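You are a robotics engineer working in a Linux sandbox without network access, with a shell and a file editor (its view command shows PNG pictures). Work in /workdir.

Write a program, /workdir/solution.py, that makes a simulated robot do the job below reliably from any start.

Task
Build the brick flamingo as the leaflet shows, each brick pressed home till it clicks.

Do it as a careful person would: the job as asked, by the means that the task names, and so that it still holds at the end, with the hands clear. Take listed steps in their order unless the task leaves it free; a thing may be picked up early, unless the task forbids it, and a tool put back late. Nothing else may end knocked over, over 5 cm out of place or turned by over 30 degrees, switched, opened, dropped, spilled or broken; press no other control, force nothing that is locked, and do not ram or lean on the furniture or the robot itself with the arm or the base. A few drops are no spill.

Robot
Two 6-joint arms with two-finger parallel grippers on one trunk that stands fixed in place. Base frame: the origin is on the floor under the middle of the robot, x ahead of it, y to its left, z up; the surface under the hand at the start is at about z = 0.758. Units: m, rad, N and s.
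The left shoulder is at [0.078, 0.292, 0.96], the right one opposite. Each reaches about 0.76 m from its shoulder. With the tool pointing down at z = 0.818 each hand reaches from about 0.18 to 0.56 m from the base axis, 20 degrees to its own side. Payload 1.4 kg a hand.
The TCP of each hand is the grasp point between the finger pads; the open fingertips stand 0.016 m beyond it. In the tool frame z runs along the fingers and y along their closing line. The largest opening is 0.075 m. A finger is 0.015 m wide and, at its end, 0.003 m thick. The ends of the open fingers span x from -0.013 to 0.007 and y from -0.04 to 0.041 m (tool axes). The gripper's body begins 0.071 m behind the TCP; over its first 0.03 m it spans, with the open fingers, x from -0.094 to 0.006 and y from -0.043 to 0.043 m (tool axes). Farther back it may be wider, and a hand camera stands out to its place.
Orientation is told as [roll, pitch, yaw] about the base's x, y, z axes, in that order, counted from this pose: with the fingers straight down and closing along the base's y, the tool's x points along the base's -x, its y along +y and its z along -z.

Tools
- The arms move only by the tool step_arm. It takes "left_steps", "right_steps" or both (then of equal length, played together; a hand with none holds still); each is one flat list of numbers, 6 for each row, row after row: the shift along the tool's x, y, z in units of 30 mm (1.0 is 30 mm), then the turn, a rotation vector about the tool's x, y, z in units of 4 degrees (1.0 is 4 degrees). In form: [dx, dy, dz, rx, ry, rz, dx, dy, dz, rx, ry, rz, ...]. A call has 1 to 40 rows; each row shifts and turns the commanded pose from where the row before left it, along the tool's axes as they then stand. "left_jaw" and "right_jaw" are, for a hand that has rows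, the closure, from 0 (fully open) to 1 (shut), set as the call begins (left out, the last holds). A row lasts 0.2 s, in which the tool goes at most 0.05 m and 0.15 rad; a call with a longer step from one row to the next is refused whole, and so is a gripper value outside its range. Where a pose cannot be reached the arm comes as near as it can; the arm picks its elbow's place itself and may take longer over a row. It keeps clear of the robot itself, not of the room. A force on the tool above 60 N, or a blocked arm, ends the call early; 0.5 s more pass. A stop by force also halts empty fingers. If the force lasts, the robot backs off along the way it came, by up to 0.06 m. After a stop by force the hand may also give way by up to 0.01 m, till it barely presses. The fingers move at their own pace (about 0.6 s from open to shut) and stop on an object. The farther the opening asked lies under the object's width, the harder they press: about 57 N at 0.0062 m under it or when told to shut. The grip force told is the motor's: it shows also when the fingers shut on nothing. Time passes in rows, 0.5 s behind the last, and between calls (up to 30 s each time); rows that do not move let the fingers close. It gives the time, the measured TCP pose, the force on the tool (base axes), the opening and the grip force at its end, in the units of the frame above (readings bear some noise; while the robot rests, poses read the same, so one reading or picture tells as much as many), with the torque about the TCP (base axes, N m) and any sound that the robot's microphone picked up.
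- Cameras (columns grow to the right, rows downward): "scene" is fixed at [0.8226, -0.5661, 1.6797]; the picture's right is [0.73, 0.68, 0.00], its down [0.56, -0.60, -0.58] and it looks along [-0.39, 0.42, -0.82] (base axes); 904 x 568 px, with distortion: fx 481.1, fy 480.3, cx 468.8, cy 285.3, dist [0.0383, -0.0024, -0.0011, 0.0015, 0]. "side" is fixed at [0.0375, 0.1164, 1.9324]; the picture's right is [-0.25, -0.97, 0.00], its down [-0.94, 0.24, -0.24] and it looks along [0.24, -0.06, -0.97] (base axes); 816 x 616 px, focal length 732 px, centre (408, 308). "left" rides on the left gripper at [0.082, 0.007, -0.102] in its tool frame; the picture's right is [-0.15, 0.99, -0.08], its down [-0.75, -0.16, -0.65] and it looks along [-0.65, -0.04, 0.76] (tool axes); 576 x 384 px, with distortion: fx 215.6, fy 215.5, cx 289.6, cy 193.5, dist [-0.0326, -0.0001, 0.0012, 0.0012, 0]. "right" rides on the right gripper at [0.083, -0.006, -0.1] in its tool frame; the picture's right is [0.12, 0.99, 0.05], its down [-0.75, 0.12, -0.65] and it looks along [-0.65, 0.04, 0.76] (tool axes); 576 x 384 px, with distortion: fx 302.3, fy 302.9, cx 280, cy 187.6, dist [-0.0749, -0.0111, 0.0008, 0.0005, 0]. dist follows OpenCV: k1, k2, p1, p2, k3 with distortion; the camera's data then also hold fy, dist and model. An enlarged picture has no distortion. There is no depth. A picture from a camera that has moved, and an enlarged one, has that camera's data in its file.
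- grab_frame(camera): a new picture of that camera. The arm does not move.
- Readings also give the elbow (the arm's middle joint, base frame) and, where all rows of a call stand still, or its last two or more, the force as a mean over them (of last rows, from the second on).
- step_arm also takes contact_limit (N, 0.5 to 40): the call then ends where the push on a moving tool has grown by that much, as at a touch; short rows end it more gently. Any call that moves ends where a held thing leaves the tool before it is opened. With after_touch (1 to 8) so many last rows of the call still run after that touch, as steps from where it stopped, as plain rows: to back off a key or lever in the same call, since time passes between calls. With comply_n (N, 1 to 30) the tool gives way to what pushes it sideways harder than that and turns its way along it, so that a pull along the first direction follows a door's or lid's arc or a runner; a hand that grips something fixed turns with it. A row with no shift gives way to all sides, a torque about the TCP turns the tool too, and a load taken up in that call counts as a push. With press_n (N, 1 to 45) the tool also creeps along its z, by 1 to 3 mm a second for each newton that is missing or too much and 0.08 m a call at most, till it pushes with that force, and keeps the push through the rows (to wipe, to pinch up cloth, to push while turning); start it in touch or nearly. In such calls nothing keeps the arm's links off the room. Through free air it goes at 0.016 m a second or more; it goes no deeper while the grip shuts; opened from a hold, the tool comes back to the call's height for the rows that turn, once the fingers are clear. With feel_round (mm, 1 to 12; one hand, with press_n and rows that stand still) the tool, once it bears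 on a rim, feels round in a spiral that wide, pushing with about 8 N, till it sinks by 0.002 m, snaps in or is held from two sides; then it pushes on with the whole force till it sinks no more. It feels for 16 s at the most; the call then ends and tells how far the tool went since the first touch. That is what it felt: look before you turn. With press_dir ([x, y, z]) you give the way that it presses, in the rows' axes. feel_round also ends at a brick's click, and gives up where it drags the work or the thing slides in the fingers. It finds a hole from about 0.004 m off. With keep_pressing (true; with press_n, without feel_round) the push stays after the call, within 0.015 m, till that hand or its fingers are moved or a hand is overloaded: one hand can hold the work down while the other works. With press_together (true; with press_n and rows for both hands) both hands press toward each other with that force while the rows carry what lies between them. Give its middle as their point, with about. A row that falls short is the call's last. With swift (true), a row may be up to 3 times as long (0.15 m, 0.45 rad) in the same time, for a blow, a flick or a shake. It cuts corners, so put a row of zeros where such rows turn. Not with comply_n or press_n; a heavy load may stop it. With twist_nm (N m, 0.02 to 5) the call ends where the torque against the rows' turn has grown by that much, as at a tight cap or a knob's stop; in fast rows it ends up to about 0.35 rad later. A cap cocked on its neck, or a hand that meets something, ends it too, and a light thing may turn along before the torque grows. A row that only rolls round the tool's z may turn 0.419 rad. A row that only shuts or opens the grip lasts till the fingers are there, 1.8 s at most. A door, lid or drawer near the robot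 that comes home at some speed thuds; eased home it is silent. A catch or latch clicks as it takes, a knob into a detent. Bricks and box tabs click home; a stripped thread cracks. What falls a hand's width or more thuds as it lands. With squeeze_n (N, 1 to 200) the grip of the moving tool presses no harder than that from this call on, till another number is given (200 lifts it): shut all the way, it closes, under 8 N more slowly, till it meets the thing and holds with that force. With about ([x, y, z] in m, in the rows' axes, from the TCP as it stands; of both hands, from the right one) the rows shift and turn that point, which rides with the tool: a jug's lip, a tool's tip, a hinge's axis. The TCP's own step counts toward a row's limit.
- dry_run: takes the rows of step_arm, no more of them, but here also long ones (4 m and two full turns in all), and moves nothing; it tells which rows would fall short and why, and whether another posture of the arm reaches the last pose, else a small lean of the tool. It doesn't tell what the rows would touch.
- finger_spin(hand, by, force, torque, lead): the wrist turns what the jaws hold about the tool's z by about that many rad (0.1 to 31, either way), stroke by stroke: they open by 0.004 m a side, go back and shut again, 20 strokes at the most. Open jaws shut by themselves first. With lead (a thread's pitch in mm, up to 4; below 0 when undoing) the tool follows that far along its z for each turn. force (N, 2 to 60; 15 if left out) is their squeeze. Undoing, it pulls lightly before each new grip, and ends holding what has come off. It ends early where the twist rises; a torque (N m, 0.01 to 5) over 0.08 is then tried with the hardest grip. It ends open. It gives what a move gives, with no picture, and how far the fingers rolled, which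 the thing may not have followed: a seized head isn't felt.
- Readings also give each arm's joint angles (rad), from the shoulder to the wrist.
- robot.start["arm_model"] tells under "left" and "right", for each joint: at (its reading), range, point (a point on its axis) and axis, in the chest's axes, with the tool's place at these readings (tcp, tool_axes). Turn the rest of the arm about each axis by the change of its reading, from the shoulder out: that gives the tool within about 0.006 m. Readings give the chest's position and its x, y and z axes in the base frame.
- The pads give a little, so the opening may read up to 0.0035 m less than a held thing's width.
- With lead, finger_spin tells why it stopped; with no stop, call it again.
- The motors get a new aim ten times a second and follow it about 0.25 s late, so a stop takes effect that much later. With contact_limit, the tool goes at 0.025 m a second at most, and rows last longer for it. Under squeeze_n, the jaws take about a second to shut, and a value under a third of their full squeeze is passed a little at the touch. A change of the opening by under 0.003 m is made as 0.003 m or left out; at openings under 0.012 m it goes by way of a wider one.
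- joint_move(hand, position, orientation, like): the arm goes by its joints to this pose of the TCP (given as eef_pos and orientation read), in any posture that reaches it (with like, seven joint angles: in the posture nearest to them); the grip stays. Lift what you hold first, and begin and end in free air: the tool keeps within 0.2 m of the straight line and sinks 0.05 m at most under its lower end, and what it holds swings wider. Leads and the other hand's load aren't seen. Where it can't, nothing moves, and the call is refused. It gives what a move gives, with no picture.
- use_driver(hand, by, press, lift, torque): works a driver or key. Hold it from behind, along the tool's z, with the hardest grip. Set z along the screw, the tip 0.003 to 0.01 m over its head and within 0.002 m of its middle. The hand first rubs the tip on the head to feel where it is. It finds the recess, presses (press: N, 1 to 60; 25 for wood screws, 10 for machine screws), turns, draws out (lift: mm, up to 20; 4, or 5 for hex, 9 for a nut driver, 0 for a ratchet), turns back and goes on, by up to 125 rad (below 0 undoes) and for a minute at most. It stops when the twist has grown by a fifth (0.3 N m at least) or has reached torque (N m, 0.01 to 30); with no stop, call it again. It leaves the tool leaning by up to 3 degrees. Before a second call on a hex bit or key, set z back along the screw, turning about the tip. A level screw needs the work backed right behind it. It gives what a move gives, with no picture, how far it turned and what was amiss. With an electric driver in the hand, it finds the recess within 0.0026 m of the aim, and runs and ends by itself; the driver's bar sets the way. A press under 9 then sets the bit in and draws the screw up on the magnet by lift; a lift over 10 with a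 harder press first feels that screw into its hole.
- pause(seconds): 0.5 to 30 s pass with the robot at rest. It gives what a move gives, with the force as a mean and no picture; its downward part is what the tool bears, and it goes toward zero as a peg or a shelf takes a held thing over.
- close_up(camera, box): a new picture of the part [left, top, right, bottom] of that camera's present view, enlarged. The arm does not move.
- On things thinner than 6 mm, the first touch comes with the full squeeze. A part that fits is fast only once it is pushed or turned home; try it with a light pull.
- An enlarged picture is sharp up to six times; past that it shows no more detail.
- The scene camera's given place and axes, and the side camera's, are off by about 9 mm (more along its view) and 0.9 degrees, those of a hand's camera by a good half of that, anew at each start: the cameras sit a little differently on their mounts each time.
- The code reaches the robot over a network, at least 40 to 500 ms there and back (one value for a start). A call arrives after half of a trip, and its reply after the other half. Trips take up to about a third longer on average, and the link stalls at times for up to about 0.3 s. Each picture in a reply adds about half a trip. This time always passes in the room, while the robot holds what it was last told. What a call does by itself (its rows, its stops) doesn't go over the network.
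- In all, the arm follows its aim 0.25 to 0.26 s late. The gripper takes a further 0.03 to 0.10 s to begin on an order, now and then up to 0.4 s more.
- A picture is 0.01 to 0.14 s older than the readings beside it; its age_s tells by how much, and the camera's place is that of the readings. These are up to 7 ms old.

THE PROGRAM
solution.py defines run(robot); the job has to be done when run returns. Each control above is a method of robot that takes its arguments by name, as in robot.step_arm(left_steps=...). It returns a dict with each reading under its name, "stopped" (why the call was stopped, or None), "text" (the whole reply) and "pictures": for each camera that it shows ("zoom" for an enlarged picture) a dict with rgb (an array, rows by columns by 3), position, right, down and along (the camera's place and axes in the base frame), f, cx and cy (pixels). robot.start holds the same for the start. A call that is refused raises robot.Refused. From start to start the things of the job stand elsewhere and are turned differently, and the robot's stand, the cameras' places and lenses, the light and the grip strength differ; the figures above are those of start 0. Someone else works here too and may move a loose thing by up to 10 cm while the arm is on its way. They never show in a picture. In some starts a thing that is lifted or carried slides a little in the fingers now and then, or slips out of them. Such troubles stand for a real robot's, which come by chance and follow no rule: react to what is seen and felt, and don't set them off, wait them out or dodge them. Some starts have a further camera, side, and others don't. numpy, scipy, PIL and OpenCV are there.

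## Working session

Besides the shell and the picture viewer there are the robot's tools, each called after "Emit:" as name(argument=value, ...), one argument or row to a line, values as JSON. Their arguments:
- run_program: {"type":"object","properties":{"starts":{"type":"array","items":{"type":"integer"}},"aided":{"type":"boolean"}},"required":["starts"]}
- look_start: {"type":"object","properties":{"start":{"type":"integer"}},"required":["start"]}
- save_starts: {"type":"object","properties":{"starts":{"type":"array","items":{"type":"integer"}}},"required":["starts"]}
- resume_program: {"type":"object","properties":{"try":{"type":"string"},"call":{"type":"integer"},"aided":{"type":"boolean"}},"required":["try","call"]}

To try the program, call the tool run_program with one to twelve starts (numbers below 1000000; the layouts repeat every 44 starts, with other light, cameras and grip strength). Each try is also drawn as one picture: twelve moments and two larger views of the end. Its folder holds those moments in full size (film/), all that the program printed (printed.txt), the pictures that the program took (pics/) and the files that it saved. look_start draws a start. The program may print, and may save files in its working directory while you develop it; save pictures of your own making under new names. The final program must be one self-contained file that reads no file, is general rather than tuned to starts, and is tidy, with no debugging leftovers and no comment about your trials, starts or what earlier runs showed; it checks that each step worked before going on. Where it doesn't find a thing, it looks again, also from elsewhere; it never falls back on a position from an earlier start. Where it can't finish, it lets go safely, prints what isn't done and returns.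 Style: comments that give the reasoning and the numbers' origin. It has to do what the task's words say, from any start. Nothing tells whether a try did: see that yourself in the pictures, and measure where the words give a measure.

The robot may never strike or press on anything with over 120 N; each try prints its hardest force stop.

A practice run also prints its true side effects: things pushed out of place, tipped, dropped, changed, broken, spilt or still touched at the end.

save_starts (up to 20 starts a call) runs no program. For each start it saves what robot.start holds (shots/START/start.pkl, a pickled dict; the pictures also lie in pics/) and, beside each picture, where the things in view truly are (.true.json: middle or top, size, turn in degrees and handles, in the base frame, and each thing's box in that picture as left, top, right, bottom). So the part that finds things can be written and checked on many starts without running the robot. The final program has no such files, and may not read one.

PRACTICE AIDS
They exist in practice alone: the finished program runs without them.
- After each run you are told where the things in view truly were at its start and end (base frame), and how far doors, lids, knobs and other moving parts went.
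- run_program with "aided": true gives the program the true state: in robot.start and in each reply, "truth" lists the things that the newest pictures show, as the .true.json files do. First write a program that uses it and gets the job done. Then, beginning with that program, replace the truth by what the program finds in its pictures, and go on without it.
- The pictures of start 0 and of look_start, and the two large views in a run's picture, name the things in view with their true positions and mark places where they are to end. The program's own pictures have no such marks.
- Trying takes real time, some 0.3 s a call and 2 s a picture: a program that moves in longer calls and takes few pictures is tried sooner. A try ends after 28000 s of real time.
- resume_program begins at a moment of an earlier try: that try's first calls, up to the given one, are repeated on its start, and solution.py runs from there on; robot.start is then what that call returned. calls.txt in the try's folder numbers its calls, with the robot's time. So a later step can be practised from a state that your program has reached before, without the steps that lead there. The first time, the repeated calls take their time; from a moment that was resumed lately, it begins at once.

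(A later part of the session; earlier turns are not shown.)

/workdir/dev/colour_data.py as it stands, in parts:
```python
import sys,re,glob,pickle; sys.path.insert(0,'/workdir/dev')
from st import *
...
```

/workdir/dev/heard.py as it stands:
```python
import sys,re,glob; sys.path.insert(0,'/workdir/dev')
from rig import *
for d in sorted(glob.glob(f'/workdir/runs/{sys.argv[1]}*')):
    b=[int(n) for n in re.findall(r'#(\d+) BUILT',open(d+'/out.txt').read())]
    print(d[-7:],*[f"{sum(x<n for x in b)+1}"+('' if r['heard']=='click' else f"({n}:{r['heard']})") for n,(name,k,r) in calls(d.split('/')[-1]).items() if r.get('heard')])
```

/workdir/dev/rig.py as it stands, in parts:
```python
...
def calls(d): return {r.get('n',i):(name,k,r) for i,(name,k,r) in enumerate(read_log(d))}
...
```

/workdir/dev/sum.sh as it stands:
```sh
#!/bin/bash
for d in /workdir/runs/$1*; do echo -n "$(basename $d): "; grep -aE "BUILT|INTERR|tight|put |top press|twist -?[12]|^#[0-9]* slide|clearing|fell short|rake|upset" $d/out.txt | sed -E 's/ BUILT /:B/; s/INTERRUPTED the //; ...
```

```bash
cd /workdir && cp -r src bak/src_030 && dev/sum.sh 030 2>&1 | cut -c1-220 | head -120
```

```text
030_start1: 113 green 2x2 plate is not between the fingers|117 green 2x2 plate is no longer there|151:B1|189:B2|223:B3|253:B4|287:B5|326:B6|339 put|405:B7|415 put|451:B8|478:B9|489 put|564    top press 26 1|566:B10|594:B
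030_start10: 28    fell short the right arm stopped:|121 put|156:B1|185:B2|210:B3|237:B4|265:B5|306:B6|313 put|347:B7|357 put|411:B8|441:B9|485:B10|511:B11|522 put|583:B12|614:B13|625 put|678:B14|708:B15|716    top press
030_start12: 105 slide|177:B1|211:B2|239:B3|282:B4|313:B5|346:B6|390:B7|432:B8|432 slide|477:B9|517:B10|545:B11|574:B12|633:B13|643 put|683:B14|711:B15|723    top press 26 0|724 top of the red slope is out of reach|734  
030_start2: 358:B1|390:B2|422:B3|454:B4|464 put|500:B5|548:B6|559 put|626:B7|637 put|692:B8|703 put|736:B9|770:B10|782 put|822:B11|867:B12|901:B13|934:B14|966:B15
030_start22: 27    fell short the right arm stopped:|152:B1|180:B2|207:B3|234:B4|263:B5|291:B6|321:B7|356:B8|383:B9|396 put|431:B10|444 put|481:B11|508:B12|564:B13|575 put|614:B14|639:B15
030_start23: 122 clearing|133 put|164:B1|189:B2|218:B3|246:B4|250 orange round brick is no longer there|262 put|299:B5|299 twist 15|310 put|346:B6|382:B7|386 pink 2x4 brick has moved|397 put|437:B8|479:B9|492 put|533:B10
030_start27: 153:B1|183:B2|210:B3|245:B4|277:B5|323:B6|348:B7|384:B8|411:B9|444:B10|473:B11|501:B12|540:B13|571:B14|597:B15|607    top press 26 0|612    top press 26 0|620    top press 26 0|628    top press 26 0
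030_start47: 131:B1|163:B2|190:B3|217:B4|247:B5|271 left arm stopped: stopped in row 20 (left hand): the force on the tool|328 put|328    tight path 32.3
030_start5: 105 slide|149:B1|178:B2|206:B3|246:B4|286:B5|286 twist 15|299 put|337:B6|368:B7|398:B8|408 INTERRUPTED something keeps the fingers from the pink round brick|468:B9|530:B10|562:B11|609:B12|659:B13|687:B14|716:
030_start7: 119 green 2x2 plate is not between the fingers|123 green 2x2 plate is no longer there|169:B1|197:B2|224:B3|254:B4|292:B5|294 pink 2x6 brick has moved|298 pink 2x6 brick has moved|311 put|352:B6|388:B7|423:B8|
030_start70: 163:B1|193:B2|222:B3|257:B4|288:B5|336:B6|341 white slope is no longer there|351 white slope is no longer there|368 put|411:B7|449:B8|482:B9|549:B10|580:B11|593 put|683:B12|709:B13|739:B14|782:B15
030_start76: 123 slide|235:B1|263:B2|291:B3|291    tight path 33.9|304 put|312    tight path 41.3|343:B4|343    tight path 34.4|355 put|363    tight path 21.1|395:B5|446:B6|496:B7|496    tight path 28.3|508 put|516    ti
```

```bash
cd /workdir && cat src/j_join.py; cat dev/show.sh
```

```text
from i_look import *


# ----------------------------------------------------------------------------
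# Setting a held brick on its studs and pressing it home
# ----------------------------------------------------------------------------

CATCH = 0.8 * MM          # the studs' bevels draw in a brick that is no farther off ...
CAUGHT = 3.6 * MM         # ... and it then sinks below this height over its place
TOUCH = 3.0               # N; enough to rest on something
SWING, SHOULDER = np.eye(6)[:2]
# A swing of each joint (rad) that is sure to make it slide both ways; it raises the hand.
WIND_UP = np.array([18, -20, -65, 45, 36, 36]) * 1e-3
# Pushes (N), each with its place (mm) along the brick: a tight one is rocked
# home. Push fits take up to 38 N, and the robot stops by itself at 60.
PUSHES = (12, 0), (26, 0), (40, 0), (40, -5), (40, 5), (47, 0)


def off_by(shape, T):
    """How far the worst corner of a brick is beside its place."""
    return np.linalg.norm((apply(T, shape.sole) - shape.sole)[:, :2], axis=1).max()


def push_point(step, aside):
    """Where to push on this step's brick, on the plate. Beyond the legs it would pry the tower off."""
    point = seat_of(step) + aside * MM * EX
    if point[2] > BRICK_HEIGHT:
        point[0] = np.clip(point[0], -2 * PITCH + 3 * MM, 3 * PITCH - 3 * MM)
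    return point


class Joining:
    """The loose plate slides more easily than a brick on its studs, so a miss
    can't be rubbed out. It is measured and mended in the air."""

    def __init__(self, bench, arm, slot):
        self.bench, self.arm, self.slot, self.shape = bench, arm, slot, arm.held.shape
        self.clicks = arm.clicks
        self.off = shift(z=LIFT)             # the brick's frame in that of its place
        self.bias = np.zeros(3)              # what the pictures are found to add to that
        self.level = bench.plate[2, 3]
        # A neighbour in the same layer is passed at a distance.
        last, beside = bench.built[-1][0], (slot - bench.built[-1][1])[:3, 3]
        touching = abs(beside[0]) < self.shape.half[0] + last.half[0] + 2 * MM and abs(beside[2]) < MM
        self.away = 10 * MM * np.sign(beside[0]) * touching * EX

    @property
    def home(self):
        return self.sunk and self.arm.clicks > self.clicks

    @property
    def sunk(self):
        return self.caught and self.off[2, 3] < STUD_HEIGHT / 2

    @property
    def caught(self):
        return self.off[2, 3] < CAUGHT and off_by(self.shape, self.off) < 3 * CATCH

    def tool_for(self, share, height):
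        """The tool pose that holds the brick over its place, with a share of the distance to a neighbour."""
        T = self.bench.plate @ shift(*share * self.away) @ self.slot @ inv(self.arm.held.pose)
        if self.arm.ease(shift(z=HOVER) @ T) < 0:
            raise Interrupted("the brick's place is out of reach with this grip")
        return self.arm.above(T, height)

    def measure(self):
        """Take the brick and its place from one picture, so that the errors of
        the arm and of the camera's mount drop out."""
        bench, arm, shape = self.bench, self.arm, self.shape
        place, brick = bench.plate @ self.slot, arm.pose @ arm.held.pose
        # The plate at the tower's foot fixes the tower's distance best.
        picture = arm.look(np.vstack([ball(apply(brick, shape.middle), shape.reach + 5 * MM),
                                      ball(place[:3, 3], 35 * MM), ball(np.r_[place[:2, 3], self.level], 48 * MM)]), 1.0)
        parts = [(part, inv(self.slot) @ T) for part, T in bench.built]
        beside = [(part, inv(picture.camera) @ place @ T) for part, T in parts if T[2, 3] > -MM]
        held = locate(picture, [(shape, np.eye(4))], brick, 2 * MM, beside)
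        # A brick that has caught may have lifted the model along, or set it down again.
        guesses = place, brick @ inv(self.off), shift(z=self.level - bench.plate[2, 3]) @ place
        model = best_fit((find(picture, parts, guess, radius, [(shape, held.pose)]) for radius in (6 * MM, 13 * MM)
                          for guess in guesses for find in (locate_level, locate)), 0.7)
        if (inv(model.pose) @ held.pose)[2, 3] < BRICK_HEIGHT:
            # Its lower rim is now hidden, or merges with the brick under it, and would
            # mislead; so its distance and turn are kept as they were seen in free air.
            sight = np.r_[unit(inv(held.pose)[:3, 3]), 0, 0, 0] / (0.02 * MM)
            steady = locate(picture, [(shape, np.eye(4))], brick, 2 * MM, beside,
                            belief(2 * MM, 0.05 * DEG) + np.outer(sight, sight))
            held = steady if steady.score > held.score - 0.15 else held
        keep("measure", n=arm.robot.n, step=len(bench.built), slot=self.slot, held=held.pose, model=model.pose, mount=arm.mount, gap=arm.gap, camera=picture.camera)  # DEV
        trace("   measure", held.score, model.score, "off", mmdeg(inv(model.pose) @ held.pose), "slip", mmdeg(inv(arm.held.pose) @ arm.mount @ held.pose)[[0, 2, 4]], "place", mmdeg(inv(place) @ picture.camera @ model.pose)[[0, 1, 2, 5]], "F", arm.force[2])  # DEV
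        if min(held.score, model.score) < 0.4:
            raise Interrupted("the brick or the model is not where it was")
        arm.held.pose, self.off = arm.mount @ held.pose, shift(*-self.bias) @ inv(model.pose) @ held.pose
        bench.plate = upright(picture.camera @ model.pose) @ inv(self.slot)
        if self.off[2, 3] > 0.65 * STUD_HEIGHT:
            self.clicks = arm.clicks         # any click so far came from another joint

    def way_up(self):
        """Commands that lift the brick off; the shoulder goes first, so that it doesn't rub."""
        arm = self.arm
        low, top = arm.kin.inverse(np.array([self.tool_for(0, HOVER), self.tool_for(1, LIFT)]))
        return arm.leading(arm.joints - 0.008 * SHOULDER + np.outer([0, 0.15, 1], top - low))

    def line_up(self, command, aim):
        """Hover where the shoulder alone can lower the brick to the aim, as friction
        then keeps the other joints still, and lower it. Gives the command for that
        hover, and how far the brick landed from where it was expected.

        A small correction would be swallowed by friction or end in a jerk. So each
        one repeats the whole approach, on which the joints lag as they did before.
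        """
        arm = self.arm
        low, side, top = arm.kin.inverse(np.array([self.tool_for(0, HOVER), self.tool_for(1, HOVER + 8 * MM),
                                                   self.tool_for(1, LIFT)]))
        approach = np.array([top + WIND_UP, top, side, low]) - low
        # Far out, the shoulder would rise on a straight way down and then lag on the wrong side.
        approach[:, 1] = np.minimum(approach[:, 1], [-0.06, -0.035, -0.012, 0])
        for attempt in range(14):
            arm.send(np.vstack([self.way_up() if attempt else arm.sent, command + approach]), 7 * MM)
            self.measure()
            if self.caught:
                return command, 0
            place = arm.pose @ arm.held.pose @ inv(self.off) @ shift(*aim)
            turns = np.linspace(-0.01, 0.06, 141)
            # The swing joint creeps on a little the way it came.
            postures = arm.joints - 0.0007 * SWING + np.outer(turns, SHOULDER)
            lowered = inv(place) @ arm.kin.forward(postures) @ arm.held.pose
            touch = np.abs(lowered[:, 2, 3] - STUD_HEIGHT).argmin()
            miss = off_by(self.shape, lowered[touch])
            trace("   hover", attempt, "miss", miss / MM, mmdeg(shift(*aim) @ lowered[touch]), "resid", (arm.read - command) * 1000)  # DEV
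            if miss < CATCH * (0.9 + 0.08 * attempt) and tilt_of(lowered[touch]) < (1 + 0.1 * attempt) * DEG:
                arm.send([command + (turns[touch] + TOUCH * arm.bearing(arm.pose, place[:3, 3])) * SHOULDER], 3 * MM)
                trace("   landed")  # DEV
                self.measure()
                return command, ((self.off - lowered[touch])[:3, 3] - aim) * [1, 1, 0]
            if attempt > 2 and miss > 8 * MM:
                break
            change = arm.kin.inverse(place @ shift(z=STUD_HEIGHT) @ inv(arm.held.pose)) - arm.joints
            rise = (HOVER - STUD_HEIGHT) * (2 if self.off[2, 3] < STUD_HEIGHT + 0.5 * MM else 1)    # more if it rests
            change += 0.0007 * SWING - SHOULDER * rise / norm((place[:3, 3] - arm.kin.base)[:2])
            command = command + change * (1 if miss > 2.5 * MM else 0.7)
        raise Interrupted(f"the {self.shape.name} could not be lined up with its studs")

    def unloaded(self):
        """The command that leaves no load on the hand once the brick is home and the model on the table."""
        arm = self.arm
        drop = (arm.pose @ arm.held.pose)[2, 3] - self.bias[2] - self.slot[2, 3] - self.level
        lead = (arm.sent - arm.read).clip(-FRICTION, FRICTION)
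        return arm.kin.inverse(shift(z=-drop) @ arm.pose) - arm.offsets + lead

    def press(self):
        """Push ever harder till the brick clicks, as long as it may be on its studs."""
        arm, bench, rest = self.arm, self.bench, self.unloaded()
        for force, aside in PUSHES:
            if self.home or not self.caught and (force > 30 or off_by(self.shape, self.off) > 2 * CATCH):
                break
            arm.push(rest, force, apply(bench.plate, push_point(len(bench.built), aside)))
            trace("   press", force, "click" * (arm.clicks > self.clicks))  # DEV
            self.measure()
        return rest

    def run(self):
        """Gives the command that leaves the hand at the seated brick without a load."""
        arm = self.arm
        self.measure()
        self.level = self.bench.plate[2, 3]
        command = arm.kin.inverse(self.tool_for(0.3, HOVER + 5 * MM)) - arm.offsets - np.sign(WIND_UP) * FRICTION
        # The pictures may err by some tenths of a millimetre; each miss tells where not to aim.
        aims = lattice(*[np.linspace(-2, 2, 21) * MM] * 2, [0])
        chance, drift = bell(aims, CATCH), 0
        for _ in range(8):
            command, slid = self.line_up(command, aims[chance.argmax()] - drift)
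            drift = (drift + slid) / 2
            rest = self.press()
            if self.sunk:
                keep("home", n=arm.robot.n, clicked=self.home)  # DEV
                return rest
            # On top of the studs the brick's true height is known; pictures err along the line of sight.
            excess, sight = self.off[2, 3] - STUD_HEIGHT, unit((inv(arm.held.pose) @ arm.mount)[:3, 3])
            error = sight * excess * sight[2] / (sight[2] ** 2 + 0.2) * (abs(excess) < 1.6 * MM)
            chance *= 1 - 0.8 * bell(aims - (self.off[:3, 3] - error) * [1, 1, 0], CATCH)
            arm.send(self.way_up(), 7 * MM)
            self.measure()
            if self.caught:                  # so fast that the model came along
                return self.press()
            self.bias += error
        raise Interrupted(f"the {self.shape.name} did not go onto its studs")
#!/bin/bash
# show.sh RUN FROM TO [width]
awk -v a=$2 -v b=$3 '{n=substr($1,2)+0} n>=a&&n<=b' /workdir/runs/$1/out.txt | grep -v "   build\|search done" | sed -E 's/ resid.*//; s/ +/ /g; s/([0-9]\.[0-9])[0-9]+/\1/g' | cut -c1-${4:-150}
```

```bash
cd /workdir && dev/show.sh 030_start47 247 340 260 | grep -v "^-- state" | cut -c1-260
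```

```text
#247 left [3.3 -0.3 0.2 0.3 -0.1 0.3]
#247 BUILT 5
#247 -- state, built 5 t 471 cpu 50.5
#247 plan (1.7)
#247 pick left pink 2x6 brick [549 455 762] lean [10] twist 0 pad [8.0 -0.0 14] [0.3 1.1 -0.8 -0.4 0.1 1.0]
#249 again pink 2x6 brick 0.9 True [-0.9 4.0 6.7] 0.9 () 314
#251 down 0.8 [4.6 -3.4 -3.4] [-5.7 2.6 4.5]
#254 settled [-0.0 -0.1 -0.1]
#257 hold 0.7 [0.4 -0.3 -0.3 -0.6 0.4 -0.3] 30.8
#257 deliver [0.7 inf] inf
#259 attach left pink 2x6 brick [-0.4 0.8 -0.4 -0.6 -0.0 -0.2] lean 9.5
#261 hold 0.8 [0.1 0.0 0.1 0.1 -0.0 0.1] 30.8
#262 measure 0.8 0.8 off [1.8 3.2 32 -0.2 -0.7 0.2] slip [-0.0 -0.0 0.0] place [-0.8 -2.1 -0.4 0.0] F 1.5
#264 measure 0.8 0.8 off [0.5 -1.5 12 -0.3 -0.2 0.0] slip [-0.0 0.0 0.0] place [-0.4 2.4 0.0 -0.0] F 1.5
#264 hover 0 miss 3.1 [3.0 -0.7 4.1 -0.1 -1.1 -0.0]
#266 measure 0.8 0.8 off [-0.9 -0.1 8.2 0.0 0.4 -0.0] slip [-0.0 0.0 0.0] place [-0.0 0.0 -0.2 -0.0] F 1
#266 hover 1 miss 0.6 [0.3 0.4 4.1 0.1 -0.0 -0.0]
#267 landed
#268 measure 0.8 0.8 off [-0.1 -0.1 4.3 0.1 -0.0 0.0] slip [0.0 -0.0 -0.0] place [-0.1 -0.0 -0.3 -0.0] F 3.2
#269 press 12 
#270 measure 0.8 0.8 off [-0.1 -0.1 4.1 0.1 -0.1 -0.1] slip [-0.0 0.0 -0.0] place [-0.1 0.2 0.2 0.0] F 4
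#271 INTERRUPTED the left arm stopped: stopped in row 20 (left hand): the force on the tool passed its limit at 60 N (the readings are from after the stop); the commanded pose is now the measured one
#272 -- state, built 5 t 537 cpu 53.8
#273 hold 0.8 [-0.1 0.0 0.1 -0.0 0.6 -0.1] 30.8
#273 deliver [3.6 inf] inf
#328 put back
#328 tight path 32.3
#329 HEARD pop, pop, pop
```

```bash
cd /workdir && cat src/e_arm.py
```

```text
from d_find import *


# ----------------------------------------------------------------------------
# An arm with its hand camera
# ----------------------------------------------------------------------------

WIDEST = 75 * MM
ROW_UNITS = np.repeat([30 * MM, 4 * DEG], 3)
# Measured on the arm: how far each joint trails its command while it slides
# (rad), and how hard it pushes for a given lead (N m / rad).
FRICTION = np.array([4.3, 14, 9, 6, 7, 8]) * 1e-3
STIFFNESS = np.array([80, 80, 80, 10, 10, 10])
# Drawn in and 0.25 m over the table, the hand is clear of everything on it.
HOME = np.array([0, -0.15, 0.2, -0.2, 0, 0])
# The middle of what the camera sees past the fingers lies this far off the tool's z.
CLEAR_VIEW = 21 * DEG
# Middle and half size of the beam that carries the arms, and of a shoulder, from pictures.
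TRUNK = np.array([[(0, 0, 0.83), (0.16, 0.432, 0.03)], [(0, 0.3, 1), (0.115, 0.045, 0.2)]])
KEEP_OFF = 20 * MM        # the robot refuses to go much nearer to itself


class Interrupted(Exception):
    """A step did not go as planned; look again and plan anew."""


def zoom_box(data, points, margin):
    """The part of a camera's view that shows these points (in the camera's frame)."""
    size = np.array(np.shape(data["rgb"])[1::-1], float)
    lens = np.array([[data["f"], 0, data["cx"]], [0, data.get("fy", data["f"]), data["cy"]], [0, 0, 1]])
    ahead = np.c_[np.clip(points[:, :2] / np.maximum(points[:, 2:], 1e-3), -1.4, 1.4), np.ones(len(points))]
    pixels = cv2.projectPoints(ahead, np.zeros(3), np.zeros(3), lens,
                               np.array(data.get("dist", np.zeros(5)), float))[0][:, 0]
    low, high = np.clip(pixels.min(0), 0, size), np.clip(pixels.max(0), 0, size)
    half = size * np.clip(margin * ((high - low) / size).max(), 1 / 6, 1) / 2
    middle = np.clip((low + high) / 2, half, size - half)
    return [float(v) for v in np.r_[middle - half, middle + half]]


def ball(middle, radius):
    return middle + radius * np.vstack([np.eye(3), -np.eye(3)])


def near_trunk(points):
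    """For each point, from 0 where it keeps off the robot's trunk to 1 where it touches."""
    near, out = points[..., 0] < TRUNK[0, 1, 0] + KEEP_OFF, np.zeros(points.shape[:-1])
    beyond = np.maximum(np.abs(np.abs(points[near])[:, None] - TRUNK[:, 0]) - TRUNK[:, 1], 0)
    out[near] = np.maximum(1 - np.linalg.norm(beyond, axis=-1).min(-1) / KEEP_OFF, 0)
    return out


class FixedCamera:
    def __init__(self, robot, name):
        self.robot, self.name, self.lens = robot, name, robot.start["pictures"][name]
        self.camera = told_frame(self.lens)

    def look(self, points, margin=1.0):
        box = zoom_box(self.lens, apply(inv(self.camera), points), margin)
        return picture_from(self.robot.close_up(camera=self.name, box=box)["pictures"]["zoom"], self.camera)


class Arm:
    """Poses are true ones: the readings corrected by the joints' zero errors."""

    def __init__(self, robot, hand):
        self.robot, self.hand, self.side = robot, hand, 1 if hand == "left" else -1
        self.model, self.chest = robot.start["arm_model"][hand], np.array(robot.start["chest position"])
        self.told = self.kin = Kinematics(self.model, self.chest)     # as the robot reckons, and as calibrated
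        self.range = self.kin.limits.T + [[0.02], [-0.02]]
        self.range[0, 2] = 9 * DEG - self.kin.fore_angle      # the elbow stays short of straight
        self.offsets, self.clicks, self.pops = np.zeros(6), 0, 0
        self.note(robot.start)
        self.first = self.sent = self.read     # the joint angles at the start, and the commanded ones
        self.adrift = False                    # whether a stop has moved that command
        self.lens = robot.start["pictures"][hand]
        self.mount = inv(self.pose) @ told_frame(self.lens)
        self.held = None                       # a Brick, with its pose in the tool's frame

    def note(self, reply):
        rotation = Rotation.from_euler("xyz", reply[self.hand + "_orientation"]).as_matrix()
        # The pose is told in finer steps than the joint angles are.
        self.read = self.told.inverse(frame(rotation, reply[self.hand + "_eef_pos"]) @ FINGERS_DOWN)
        self.gap, self.posture = reply[self.hand + "_finger_gap"], list(reply[self.hand + "_joint angles"])
        # A joint clicks as it goes home, and pops as it springs.
        self.clicks += str(reply.get("heard")).count("click")
        self.pops += str(reply.get("heard")).count("pop")
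        if reply.get("heard") and reply["heard"] != "click": trace("   HEARD", reply["heard"])  # DEV
        self.force = np.array(reply.get(self.hand + "_mean force", reply[self.hand + "_wrist_force"]))  # DEV
        self.reply = reply  # DEV

    @property
    def joints(self):
        return self.read + self.offsets

    @property
    def pose(self):
        return self.kin.forward(self.joints)

    @property
    def camera(self):
        return self.pose @ self.mount

    def ease(self, T):
        """How far (rad) the joints stay from their limits, and the elbow from
        straight, at a tool pose or a stack of them; negative out of reach."""
        q = self.kin.inverse(T) - self.offsets
        room = np.minimum(q - self.kin.limits[:, 0], self.kin.limits[:, 1] - q).min(-1)
        # Near a straight elbow or a wrist bent right aside, small steps of the
        # tool need large ones of the joints.
        return np.minimum.reduce([room, (q[..., 2] + self.kin.fore_angle - 10 * DEG) / 2,
                                  65 * DEG - np.abs(q[..., 4])])

    def hull(self, *gaps):
        """Points on the underside of the hand as it goes between these openings."""
        inner, outer = min(gaps) / 2, max(gaps) / 2
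        z, far, thick = np.array(Finger.SECTIONS[::-1]).T * MM
        points = []
        for level in np.array([16, 9, 1, -9, -22, -40]) * MM:
            back, out = np.interp(level, z, far), outer + np.interp(level, z, thick)
            points.append(lattice(np.linspace(back, 7 * MM, int(-back / (15 * MM)) + 2),
                                  [-out, -inner, inner, out], [level]))
        wide = max(50 * MM, outer + 30 * MM)
        return np.vstack(points + [
            lattice([-0.085], [-wide, -inner, inner, wide], [-0.046]),                     # finger carriers
            lattice(np.linspace(-0.1, 0.012, 5), np.linspace(-wide, wide, 5), [-0.06]),    # rack
            lattice([-0.1, 0.012], [-0.05, 0, 0.05], [-0.09]),
            lattice([-0.13, 0.0], [-0.04, 0.04], [-0.14, -0.21]),                          # wrist motors
            self.mount[:3, 3] - np.outer([0.03, 0.055], EX),                               # camera stalk
            apply(self.mount, lattice([-0.016, 0.016], [-0.016, 0.016], [-0.028, 0.003]))])

    def bulk(self, *gaps):
        """The same from the present opening on, and with what the hand holds."""
        load = [apply(self.held.pose, self.held.shape.sole)] if self.held else []
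        return np.vstack([self.hull(self.gap, *gaps)] + load)

    def above(self, T, height):
        """The pose that far over T, or as far as the arm gets; beside the trunk, aslant."""
        rises = height * lattice([0, 0.3, 0.6], [0], [1])
        rise = rises[near_trunk(apply(T, self.bulk()) + rises[:, None]).max(1).argmin()]
        poses = np.array([shift(*share * rise) @ T for share in np.linspace(1, 0, 12)])
        return poses[np.minimum(self.ease(poses), 0.01).argmax()]

    def send(self, commands, step, gap=None, **options):
        """Go through these commanded joint angles in rows of about step metres."""
        path = [self.sent]
        for command in np.clip(commands, *self.range):
            probes = self.kin.forward(np.linspace(path[-1], command, 7))
            pace = max(max(norm(v[:3]) / step, norm(v[3:]) / min(4 * step, 0.13))
                       for v in map(to_twist, inv(probes[:-1]) @ probes[1:]))
            path.extend(np.linspace(path[-1], command, int(6 * pace) + 2)[1:])
        aims = self.told.forward(np.array(path))
        rows = np.array([to_twist(T) / ROW_UNITS for T in inv(aims[:-1]) @ aims[1:]])
        if gap is not None:
            options[self.hand + "_jaw"] = float(np.clip(1 - gap / WIDEST, 0, 1))
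        for first in range(0, len(rows), 40):
            options[self.hand + "_steps"] = rows[first:first + 40].ravel().tolist()
            reply = self.robot.step_arm(**options)
            self.note(reply)
            trouble = reply["stopped"] or [key for key in reply if "out of reach" in key]
            if trouble:
                self.sent, self.adrift = self.read, True
                raise Interrupted(f"the {self.hand} arm stopped: {trouble}")
        self.sent = path[-1]

    def leading(self, path):
        """Commands for a path of true joint angles: each joint leads by its friction."""
        commands, before, lead = [], self.joints, np.zeros(6)
        for q in path:
            moves = np.abs(q - before) > 0.2 * FRICTION
            lead, before = np.where(moves, np.sign(q - before) * FRICTION, lead), np.where(moves, q, before)
            commands.append(q - self.offsets + lead)
        return commands

    def follow(self, path, step=35 * MM, **options):
        self.send(self.leading(path), step, **options)

    def glide(self, *poses, step=12 * MM, **options):
        """Take the tool along straight lines through these poses."""
        self.follow(self.kin.inverse(straight_way(self.pose, *poses)), step, **options)

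    def bearing(self, T, point):
        """The extra lead of the joints for each newton of pushing down at a
        point. Shared out like this, it neither tilts nor shifts the soft hand."""
        return self.kin.torques(self.kin.inverse(T), point, -EZ) / STIFFNESS

    def push(self, rest, force, point):
        """Press down for a moment, from and back to the command rest. This has to
        fit in one call, as one that ends under a heavy load counts as blocked."""
        deep = rest + force * self.bearing(self.pose, point)
        twist = to_twist(inv(self.told.forward(rest)) @ self.told.forward(deep))
        self.send([rest, deep, deep, deep, rest], max(7 * MM, norm(twist[:3]) / 14, norm(twist[3:]) / 56))

    def grip(self, gap):
        self.send([self.sent] * 2, 10 * MM, gap)

    def settle(self, T, tolerance):
        """Nudge the joints that friction left short till the tool is at T."""
        for _ in range(4):
            if norm((self.pose - T)[:3, 3]) < tolerance:
                break
            miss, lead = self.kin.inverse(T) - self.joints, self.sent - self.read
            push = np.sign(miss) * np.maximum(np.sign(miss) * lead, 0.6 * FRICTION) + miss
            self.send([self.read + np.where(np.abs(miss) > 0.12 * FRICTION, push, lead)], 10 * MM)

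    def anchor(self):
        """Rows count from the commanded pose, which is unknown after a stop;
        a joint move to where the hand is sets it anew."""
        aim = self.told.forward(self.read)
        angles = Rotation.from_matrix((aim @ FINGERS_DOWN)[:3, :3]).as_euler("xyz")
        try:
            reply = self.robot.joint_move(hand=self.hand, position=aim[:3, 3].tolist(),
                                          orientation=angles.tolist(), like=self.posture)
        except self.robot.Refused as why:
            trace("anchor refused", why)  # DEV
            return
        self.sent, self.adrift = self.read, False
        self.note(reply)

    def look(self, points, margin=1.1):
        """A hand-camera picture, enlarged round these points of the room."""
        box = zoom_box(self.lens, apply(inv(self.camera), points), margin)
        data = self.robot.close_up(camera=self.hand, box=box)["pictures"]["zoom"]
        return picture_from(data, self.camera, [(Jaws(self.gap), inv(self.mount))])

    def find_fingers(self):
        """Measure how the camera sits on the hand from the open fingers' outline."""
        parts = [(Jaws(self.gap), np.eye(4))]
        picture = self.look(apply(self.pose, parts[0][0].edges(None)[0]), 1.25)
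        picture.screens = []
        told = inv(self.mount)
        guesses = [Outline(picture, parts, shift(z=depth) @ told).slide(shift(z=depth) @ told, 16 * MM, 4)
                   for depth in np.arange(-24, 25, 2) * MM]
        fits = (Fit(picture, parts, guess, prior=(told, belief(5 * MM, 0.5 * DEG)), blur=6)
                for _, guess in sorted(guesses, key=lambda guess: -guess[0]))
        fit = best_fit(fits, 1.0)
        trace(self.hand, "fingers", fit.score, to_twist(told @ inv(fit.pose)) / np.repeat([MM, DEG], 3))  # DEV
        # The long edges alone, with the tips missed, would score two thirds.
        if fit.score > 0.85:
            self.mount = inv(fit.pose)
        return fit.score > 0.85
```

```bash
cd /workdir && ls runs/030_start47 | head -20; cat dev/rig.py | head -70; sed -n 265,280p runs/030_start47/calls.txt | cut -c1-700
```

```text
calls.txt
film
film.png
log.pkl
notes.pkl
out.txt
pics
printed.txt
solution.py
"""dev helpers: logging proxy and a plain arm driver"""
import sys, pickle, time, numpy as np
sys.path.insert(0,'/workdir/src')
from a_geom import *
np.set_printoptions(precision=2,suppress=True,linewidth=170)
class Log:
    def __init__(s,robot):
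        s.robot=robot; s.start=robot.start; s.Refused=robot.Refused; s.f=open('log.pkl','wb'); s.g=open('notes.pkl','wb'); s.n=0
        pickle.dump(('start',{},robot.start),s.f)
    def note(s,tag,data): pickle.dump((tag,data),s.g); s.g.flush()
    def __getattr__(s,name):
        def call(**k):
            r=getattr(s.robot,name)(**k); s.n+=1
            pickle.dump((name,k,dict(r,pictures={c:dict(p,rgb=None,png=cv2.imencode('.jpg',np.asarray(p['rgb'])[...,::-1],[cv2.IMWRITE_JPEG_QUALITY,98,cv2.IMWRITE_JPEG_SAMPLING_FACTOR,cv2.IMWRITE_JPEG_SAMPLING_FACTOR_444])[1]) for c,p in (r.get('pictures') or {}).items()},n=s.n)),s.f); s.f.flush(); return r
        return call
def read_log(d):
    out=[]
    with open(f'/workdir/runs/{d}/log.pkl','rb') as f:
        while True:
            try: out.append(pickle.load(f))
            except EOFError: return out
def pose(r,h): return frame(Rotation.from_euler('xyz',r[h+'_orientation']).as_matrix(),r[h+'_eef_pos'])@FINGERS_DOWN
class Plain:
    def __init__(s,robot,h):
        s.robot=robot; s.h=h
        st=robot.start
        am=st.get('arm_model') or pickle.load(open('/workdir/shots/0/start.pkl','rb'))['arm_model']
        s.kin=Kinematics(am[h],[0,0,.96]); s.C=pose(st,h); s.M=s.C.copy(); s.r=st
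    def send(s,path,jaw=None,**k):
        rows=[]; p=s.C
        for T in path:
            v=to_twist(inv(p)@T); p=T; rows+=list(v[:3]/.03)+list(v[3:]/(4*DEG))
        k[s.h+'_steps']=[float(x) for x in rows]
        if jaw is not None: k[s.h+'_jaw']=jaw
        s.r=s.robot.step_arm(**k); s.C=p.copy(); s.M=pose(s.r,s.h); return s.r
    def line(s,T,step=.035,ang=.12):
        v=to_twist(inv(s.C)@T); n=int(max(1,np.ceil(norm(v[:3])/step),np.ceil(norm(v[3:])/ang)))
        return [blend(s.C,T,(i+1)/n) for i in range(n)]
    def go(s,T,step=.035,**k): return s.send(s.line(T,step),**k)
    def err(s,T=None):
        T=s.C if T is None else T
        return np.r_[(s.M[:3,3]-T[:3,3])/MM, rotvec_of(s.M@inv(T))/DEG]
def tool(x,y,z,yaw=0,pitch=0,roll=0): return shift(x,y,z)@turn(EZ*yaw*DEG)@turn(EY*pitch*DEG)@turn(EX*roll*DEG)@FINGERS_DOWN
def project(p,X):
    d=np.asarray(X)-p['position']; z=d@p['along']
    return np.stack([p['cx']+p['f']*(d@p['right'])/z,p['cy']+p['f']*(d@p['down'])/z],-1)

def notes(d,tag):
    with open(f'/workdir/runs/{d}/notes.pkl','rb') as f:
        while True:
            try: t,k=pickle.load(f)
            except EOFError: return
            if t==tag: yield k
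def calls(d): return {r.get('n',i):(name,k,r) for i,(name,k,r) in enumerate(read_log(d))}
def zoom(C,n):
    p=C[n][2]['pictures']['zoom']; return dict(p,rgb=cv2.imdecode(p['png'],1)[...,::-1]) if 'png' in p else p
265 415.4 s step_arm
266 415.5 s close_up
267 417.2 s step_arm
268 417.4 s close_up
269 421.7 s step_arm
270 421.8 s close_up
271 426.6 s step_arm
272 428.1 s step_arm
273 428.4 s close_up
274 429.4 s joint_move
275 430.7 s step_arm
276 430.8 s close_up
277 431.3 s close_up
278 435.4 s step_arm
279 435.6 s close_up
280 436.0 s close_up
```

```bash
cd /workdir && grep -h "stopped" runs/02[4-9]_*/out.txt runs/030_*/out.txt | grep -v "fell short" | cut -c1-200; grep -c . runs/030_start70/out.txt; grep -l "passed its limit" runs/02[0-9]_*/out.txt runs/030_*/out.txt
```

```text
#537 INTERRUPTED the left arm stopped: ['left hand out of reach, approached as far as the arm can']
#541 INTERRUPTED the left arm stopped: ['left hand out of reach, approached as far as the arm can']
#545 INTERRUPTED the left arm stopped: stopped in row 22 (left hand): the arm was blocked (arm near the robot's body); the commanded pose is now the measured one
#285 INTERRUPTED the left arm stopped: stopped in row 2 (left hand): the held thing left the tool; the commanded pose is now the measured one
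#156 INTERRUPTED the right arm stopped: stopped in row 40 (right hand): the arm was blocked (hand on something outside); the commanded pose is now the measured one
#623 INTERRUPTED the right arm stopped: stopped in row 5 (right hand): the held thing left the tool; the commanded pose is now the measured one
#402    let go, caught: the right arm stopped: stopped in row 15 (right hand): the force on the tool passed its limit at 60 N (the readings are from after the stop); the commanded pose is now the meas
#271 INTERRUPTED the left arm stopped: stopped in row 20 (left hand): the force on the tool passed its limit at 60 N (the readings are from after the stop); the commanded pose is now the measured one
#331    let go, caught: the left arm stopped: stopped in row 15 (left hand): the force on the tool passed its limit at 60 N (the readings are from after the stop); the commanded pose is now the measur
616
runs/028_start38/out.txt
runs/030_start47/out.txt
runs/030_start70/out.txt
```

```bash
cd /workdir && dev/show.sh 030_start70 320 338 220 | grep -v "state"; echo; dev/show.sh 028_start38 388 410 220 | grep -v state; cat > /tmp/fs.py <<'E'
import sys; sys.path.insert(0,'/workdir/dev')
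from rig import *
for run,n in (('030_start47',271),('030_start70',331),('028_start38',402)):
    C=calls(run)
    for k in (n-2,n,n+1):
        name,a,r=C[k]
        print(run,k,name,r['text'][:900].replace('\n',' | '))
        if name=='step_arm': print(np.array(a['left_steps']).reshape(-1,6)[[0,1,2,3,-1]]*[30,30,30,4,4,4], len(a['left_steps'])//6)
    print()
E
python3 /tmp/fs.py
```

```text
#320 measure 0.8 0.8 off [1.1 0.5 28 0.2 0.1 -0.2] slip [0.0 -0.1 0.0] place [-0.3 0.4 1.2 0.0] F -1.7
#322 measure 0.8 0.8 off [1.3 0.1 6.9 0.3 -0.2 0.2] slip [0.0 0.0 -0.0] place [1.5 -0.6 -1.2 -0.1] F 1.6
#322 hover 0 miss 1.9 [1.2 -0.7 4.2 0.0 -0.0 0.2]
#324 measure 0.8 0.8 off [-0.5 0.9 7.6 0.3 -0.2 -0.0] slip [-0.0 -0.0 0.0] place [-0.4 -0.1 0.2 -0.0] F 0.5
#324 hover 1 miss 0.6 [-0.7 -0.2 4.2 -0.0 0.0 -0.1]
#325 landed
#326 measure 0.8 0.8 off [-0.3 0.1 3.9 -0.2 0.0 -0.0] slip [0.0 0.0 0.0] place [-0.2 -1.1 -0.6 -0.1] F 2.7
#327 press 12 
#328 measure 0.8 0.8 off [-0.2 0.1 3.5 -0.3 0.2 -0.0] slip [-0.0 -0.0 0.0] place [0.1 0.4 0.2 0.0] F 3.6
#329 press 26 
#330 measure 0.8 0.8 off [-0.3 0.1 3.2 -0.1 0.1 -0.0] slip [-0.0 -0.0 0.0] place [0.0 0.4 0.3 -0.1] F 3.4
#331 let go, caught: the left arm stopped: stopped in row 15 (left hand): the force on the tool passed its limit at 60 N (the readings are from after the stop); the commanded pose is now the measured one
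#335 left None
#336 seating 0 (0.9 0.8 0.7 0.6 0.5 0.2 0.2) 0.8
#336 BUILT 6
#336 plan (1.8)
#336 pick right white slope [305 68 768] lean [10] twist 0 pad [-3.0 0.0 14] [0.9 0.8 -0.1 -0.7 -0.1 -0.8]

#389 measure 0.8 0.8 off [-11 3.5 5.6 0.9 0.9 -0.4] slip [-0.0 -0.0 0.0] place [0.1 0.0 0.1 0.0] F -1.4
#389 hover 0 miss 12.4 [-12 3.7 4.1 1.0 1.0 -0.4]
#391 measure 0.8 0.8 off [0.3 -1.1 9.5 -0.3 -0.2 -0.1] slip [0.0 0.0 0.0] place [0.7 -0.0 -0.2 -0.0] F -0.6
#391 hover 1 miss 0.9 [-0.8 0.0 4.1 0.1 0.1 -0.1]
#393 measure 0.8 0.9 off [0.3 -1.7 6.6 -0.4 -0.2 -0.2] slip [-0.0 -0.0 0.0] place [0.0 0.4 0.5 0.1] F 0.8
#393 hover 2 miss 1.5 [-0.3 -1.3 4.2 -0.1 -0.1 -0.2]
#395 measure 0.8 0.8 off [0.2 0.7 8.4 -0.3 -0.2 0.2] slip [-0.0 -0.0 0.0] place [-0.3 -0.8 -0.1 -0.1] F -0.3
#395 hover 3 miss 1.9 [-0.7 1.6 4.2 0.0 0.0 0.2]
#397 measure 0.8 0.8 off [0.3 -0.4 6.0 -0.2 -0.6 -0.1] slip [-0.0 -0.0 0.0] place [1.2 0.6 -0.5 0.2] F -1.4
#397 hover 4 miss 0.4 [-0.2 -0.2 4.2 -0.0 -0.5 -0.1]
#398 landed
#399 measure 0.8 0.9 off [-0.0 -0.0 3.4 0.1 -0.0 -0.2] slip [0.0 0.0 0.0] place [0.7 -0.4 0.2 0.0] F 1
#400 press 12 
#401 measure 0.9 0.8 off [-0.0 -0.1 3.1 -0.0 -0.0 -0.2] slip [0.0 0.0 0.0] place [0.0 0.1 -0.1 -0.0] F 0.6
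#402 let go, caught: the right arm stopped: stopped in row 15 (right hand): the force on the tool passed its limit at 60 N (the readings are from after the stop); the commanded pose is now the measured one
#408 seating 0 (0.8 0.7 0.5 0.3 0.1 0.1 0.1) 0.8
#409 top settled 8 right -0.3 10 [1.0 -0.3 -0.4 -0.0 -0.1 0.0]
#410 top press 26 0 [1.0 -0.1 3.2 -0.1 0.4 0.2]
030_start47 269 step_arm time_s: 421.7 | left_eef_pos: [0.4786, 0.1121, 0.8272] | left_orientation: [-0.011, -0.122, -0.616] | left_wrist_force: [4.4, -1.8, 4.0] | left_ft_torque: [0.07, 0.21, 0.01] | left_finger_gap: 0.0308 | left_gripper_force: 58.8 | left_joint angles: [0.428, 0.899, 0.0, 1.124, 1.0, 1.538, -0.187] | left_elbow: [0.2659, 0.206, 1.124] | right_eef_pos: [0.2282, -0.4402, 1.0257] | right_orientation: [0.002, -0.141, -0.697] | right_wrist_force: [0.8, 0.0, 0.7] | right_ft_torque: [0.01, 0.03, 0.01] | right_finger_gap: 0.075 | right_gripper_force: 0.1 | right_joint angles: [-0.696, -0.148, 0.0, 1.766, 1.382, 1.569, 0.0] | right_elbow: [0.0451, -0.288, 1.2209] | left joints allow a turn about the tool's z of: [1.92, -2.269] | chest position: [0.0, 0.0, 0.9601] | chest axes: [[1.0, 0.0, 0.0001], [0.0, 1.0, 0.0], [-0.0001, 0.0, 1.0]]
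[[-2.7   0.41 -2.73 -0.15 -0.78  0.03]
 [ 3.48 -0.46  5.03  0.16  0.82 -0.03]
 [ 3.47 -0.46  5.02  0.16  0.82 -0.03]
 [ 3.46 -0.46  5.01  0.16  0.82 -0.03]
 [-3.4   0.45 -5.08 -0.16 -0.82  0.03]] 17
030_start47 271 step_arm time_s: 426.6 | left_eef_pos: [0.479, 0.1138, 0.8233] | left_orientation: [-0.009, -0.114, -0.614] | left_wrist_force: [3.2, -1.0, 1.1] | left_ft_torque: [-0.01, -0.07, 0.03] | left_finger_gap: 0.0308 | left_gripper_force: 58.6 | left_joint angles: [0.426, 0.911, 0.0, 1.119, 1.002, 1.541, -0.187] | left_elbow: [0.2681, 0.2059, 1.122] | right_eef_pos: [0.2284, -0.4399, 1.0256] | right_orientation: [0.002, -0.141, -0.695] | right_wrist_force: [-0.4, 0.0, 0.5] | right_ft_torque: [0.0, 0.02, 0.0] | right_finger_gap: 0.075 | right_gripper_force: 0.1 | right_joint angles: [-0.695, -0.148, 0.0, 1.766, 1.382, 1.569, 0.0] | right_elbow: [0.0451, -0.288, 1.2209] | left joints allow a turn about the tool's z of: [1.92, -2.269] | chest position: [0.0001, 0.0, 0.9601] | chest axes: [[1.0, 0.0, 0.0], [0.0, 1.0, 0.0], [0.0, 0.0, 1.0]] | heard: click | stops so far: 1, the hardest at 60 N | stopped in row 20 (left hand): the force on the tool pas
[[ 0.    0.    0.   -0.   -0.    0.  ]
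 [ 3.74 -0.5   5.45  0.17  0.88 -0.03]
 [ 3.73 -0.5   5.44  0.17  0.88 -0.03]
 [ 3.72 -0.5   5.43  0.17  0.88 -0.03]
 [-3.66  0.48 -5.5  -0.17 -0.88  0.03]] 31
030_start47 272 step_arm time_s: 428.1 | left_eef_pos: [0.4748, 0.1161, 0.8456] | left_orientation: [-0.015, -0.084, -0.613] | left_wrist_force: [-3.9, 2.3, -4.0] | left_ft_torque: [-0.02, -0.08, 0.07] | left_finger_gap: 0.0308 | left_gripper_force: 59.3 | left_joint angles: [0.424, 0.906, 0.0, 1.04, 1.115, 1.541, -0.188] | left_elbow: [0.268, 0.2062, 1.123] | right_eef_pos: [0.2284, -0.4399, 1.0257] | right_orientation: [0.002, -0.141, -0.695] | right_wrist_force: [0.2, 0.3, 0.2] | right_ft_torque: [0.04, 0.0, 0.0] | right_finger_gap: 0.075 | right_gripper_force: 0.0 | right_joint angles: [-0.695, -0.148, 0.0, 1.766, 1.382, 1.569, 0.0] | right_elbow: [0.0451, -0.288, 1.2209] | left joints allow a turn about the tool's z of: [1.92, -2.269] | chest position: [0.0001, 0.0, 0.9601] | chest axes: [[1.0, 0.0, 0.0], [0.0, 1.0, 0.0], [0.0, 0.0, 1.0]] | stops so far: 1, the hardest at 60 N
[[ -2.64   0.21  -9.24  -0.09  -0.48   0.01]
 [ -2.49   0.18  -9.28  -0.09  -0.48   0.01]
 [ -1.28  -0.08 -10.61   0.     0.    -0.  ]
 [ -1.27  -0.08 -10.6   -0.    -0.    -0.  ]
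 [ -1.27  -0.08 -10.6   -0.    -0.    -0.  ]] 4

030_start70 329 step_arm time_s: 652.5 | left_eef_pos: [0.4013, 0.088, 0.8372] | left_orientation: [0.009, -0.009, -1.705] | left_wrist_force: [3.1, -1.5, 3.4] | left_ft_torque: [-0.03, 0.1, -0.01] | left_finger_gap: 0.0308 | left_gripper_force: 58.5 | left_joint angles: [0.649, 0.667, 0.0, 1.508, 0.956, 1.567, -1.056] | left_elbow: [0.206, 0.1889, 1.1681] | right_eef_pos: [0.228, -0.4391, 1.025] | right_orientation: [-0.001, -0.153, -0.702] | right_wrist_force: [0.0, -0.2, 0.7] | right_ft_torque: [-0.01, -0.02, -0.01] | right_finger_gap: 0.0445 | right_gripper_force: 0.2 | right_joint angles: [-0.691, -0.162, 0.0, 1.778, 1.372, 1.574, 0.009] | right_elbow: [0.0429, -0.2859, 1.2209] | left joints allow a turn about the tool's z of: [0.873, -3.316] | chest position: [0.0, -0.0001, 0.9599] | chest axes: [[1.0, 0.0, 0.0], [0.0, 1.0, 0.0], [0.0, 0.0, 1.0]]
[[ 0.    0.    0.    0.   -0.    0.  ]
 [-0.01 -2.61  5.95  0.83 -0.07 -0.  ]
 [ 0.05 -2.61  5.94  0.83 -0.07 -0.01]
 [ 0.1  -2.61  5.93  0.83 -0.07 -0.02]
 [-0.    2.52 -5.99 -0.83  0.07  0.  ]] 25
030_start70 331 step_arm time_s: 657.3 | left_eef_pos: [0.4017, 0.0897, 0.8343] | left_orientation: [0.004, -0.003, -1.702] | left_wrist_force: [0.6, -0.3, 2.3] | left_ft_torque: [0.04, -0.05, 0.0] | left_finger_gap: 0.0308 | left_gripper_force: 58.5 | left_joint angles: [0.648, 0.675, 0.0, 1.506, 0.955, 1.571, -1.054] | left_elbow: [0.2081, 0.189, 1.1659] | right_eef_pos: [0.2281, -0.439, 1.025] | right_orientation: [-0.002, -0.154, -0.7] | right_wrist_force: [-0.3, 0.0, 0.4] | right_ft_torque: [0.01, 0.01, 0.01] | right_finger_gap: 0.0445 | right_gripper_force: 0.0 | right_joint angles: [-0.691, -0.162, 0.0, 1.778, 1.372, 1.574, 0.009] | right_elbow: [0.0429, -0.2859, 1.2209] |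 left joints allow a turn about the tool's z of: [0.873, -3.142] | chest position: [0.0, -0.0001, 0.9599] | chest axes: [[1.0, 0.0, 0.0], [0.0, 1.0, 0.0], [0.0, 0.0, 1.0]] | heard: click | stops so far: 1, the hardest at 60 N | stopped in row 15 (left hand): the force on the tool 
[[ 0.    0.    0.    0.   -0.    0.  ]
 [ 0.03 -3.06  6.72  0.96 -0.07 -0.01]
 [ 0.09 -3.06  6.7   0.96 -0.07 -0.02]
 [ 0.16 -3.05  6.69  0.96 -0.07 -0.02]
 [-0.04  2.95 -6.77 -0.96  0.07  0.01]] 33
030_start70 332 step_arm time_s: 658.4 | left_eef_pos: [0.4018, 0.0891, 0.8339] | left_orientation: [0.005, -0.007, -1.702] | left_wrist_force: [1.8, -0.3, 2.6] | left_ft_torque: [-0.09, -0.04, 0.03] | left_finger_gap: 0.0308 | left_gripper_force: 58.5 | left_joint angles: [0.648, 0.674, 0.0, 1.508, 0.953, 1.567, -1.054] | left_elbow: [0.2071, 0.189, 1.1662] | right_eef_pos: [0.2281, -0.439, 1.025] | right_orientation: [-0.002, -0.154, -0.7] | right_wrist_force: [-0.1, -0.5, -0.8] | right_ft_torque: [-0.01, -0.01, -0.01] | right_finger_gap: 0.0445 | right_gripper_force: 0.1 | right_joint angles: [-0.691, -0.162, 0.0, 1.778, 1.372, 1.574, 0.009] | right_elbow: [0.0429, -0.2859, 1.2209] | left joints allow a turn about the tool's z of: [0.873, -3.142] | chest position: [0.0, -0.0001, 0.9599] | chest axes: [[1.0, 0.0, 0.0], [0.0, 1.0, 0.0], [0.0, 0.0, 1.0]] | stops so far: 1, the hardest at 60 NTraceback (most recent call last):
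  File "/tmp/fs.py", line 8, in <module>
    if name=='step_arm': print(np.array(a['left_steps']).reshape(-1,6)[[0,1,2,3,-1]]*[30,30,30,4,4,4], len(a['left_steps'])//6)
                               ~~~~~~~~~~~~~~~~~~~~~~~~~~~~~~~~~~~~~~~^^^^^^^^^^^^^^
IndexError: index 1 is out of bounds for axis 0 with size 1
```

```bash
cd /workdir && dev/sum.sh 030 2>&1 | sed -E 's/[0-9]+:B[0-9]+\|?//g; s/[0-9]+ put\|//g' | cut -c1-700; python3 dev/heard.py 030; grep -h "   left" runs/030_*/out.txt | sed -E 's/ +/ /g' | awk '{print}' | grep -c None; cat runs/030_*/printed.txt | grep -v "^#" | head
```

```text
030_start1: 113 green 2x2 plate is not between the fingers|117 green 2x2 plate is no longer there|564    top press 26 1|680 twist 14|774    top press 26 0|775 top of the red slope is out of reach|785    top press 26 0|786 top of the green 2x2 plate is out of reach
030_start10: 28    fell short the right arm stopped:|716    top press 26 0|725    top press 26 0|730    top press 26 0|739    top press 26 0
030_start12: 105 slide|432 slide|723    top press 26 0|724 top of the red slope is out of reach|734    top press 26 0|743    top press 26 0
030_start2: 
030_start22: 27    fell short the right arm stopped:|
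030_start23: 122 clearing|250 orange round brick is no longer there|299 twist 15|386 pink 2x4 brick has moved|740    top press 26 0|748    top press 26 0|753    top press 26 0|762    top press 26 0|773    top press 26 0|780    top press 26 0|788    top press 26 0|793    top press 26 0|802    top press 40 1|809    top press 40 0|817    top press 40 0|826    top press 40 0
030_start27: 607    top press 26 0|612    top press 26 0|620    top press 26 0|628    top press 26 0
030_start47: 271 left arm stopped: stopped in row 20 (left hand): the force on the tool|328    tight path 32.3
030_start5: 105 slide|286 twist 15|408 INTERRUPTED something keeps the fingers from the pink round brick|
030_start7: 119 green 2x2 plate is not between the fingers|123 green 2x2 plate is no longer there|294 pink 2x6 brick has moved|298 pink 2x6 brick has moved|737    top press 26 0|738 top of the red slope is out of reach|746    top press 26 0|755    top press 26 1
030_start70: 341 white slope is no longer there|351 white slope is no longer there|
030_start76: 123 slide|291    tight path 33.9|312    tight path 41.3|343    tight path 34.4|363    tight path 21.1|496    tight path 28.3|516    tight path 32.2|617    tight path 24.1|638    tight path 22.4|671    tight path 22.2|692    tight path 34.1|764    tight path 20.7|785    tight path 20.2|813    tight path 20.8|831    tight path 23.9|872    tight path 20.1
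_start1 1 2 3 4 5 6 7 8 9 10 11 12 13(655:pop) 13 13 14 15
start10 1 2 3 4 5 6 7 8 9 10 11 12 13(591:pop) 13(609:click, click) 14 15
start12 1 2 3 4 5 6 7(385:click, pop) 8 9(472:click, click) 10 11 12 13 14 15
_start2 1 2 3 4 5 6 7 8 9 10 11 12 13 14 15
start22 1 2 3 4 5 6 7 8 9 10 11 12 13 14 15
start23 1 2 3 4 5 6 7 8 9 10(528:click, pop, click) 11 12 13(617:click, pop) 14 15 16
start27 1 2 3 4 5 6 7 8 9 10 11 12 13 14 15 15(595:pop, click)
start47 1 2 3 4 5 6 6(329:pop, pop, pop)
_start5 1 2 3 4 5 6 7 8 9 10 11 12 13 14 15
_start7 1(164:click, pop) 2 3 4 5 6 7 8 9 10 11 12 13 14 15 16
start70 1 2 3 4 5 6 7 8 9 10 11 12 13 14 15
start76 1 2 3 4 5 6 7 8 9 10 11 12 13 14 15
1
Not finished, as the base plate was not found. Still to go on: pink 2x6 brick, white slope, pink 2x4 brick, pink round brick, red slope, pink round brick, pink 2x3 brick, white 1x2 brick, black slope, pink 2x2 plate.
```

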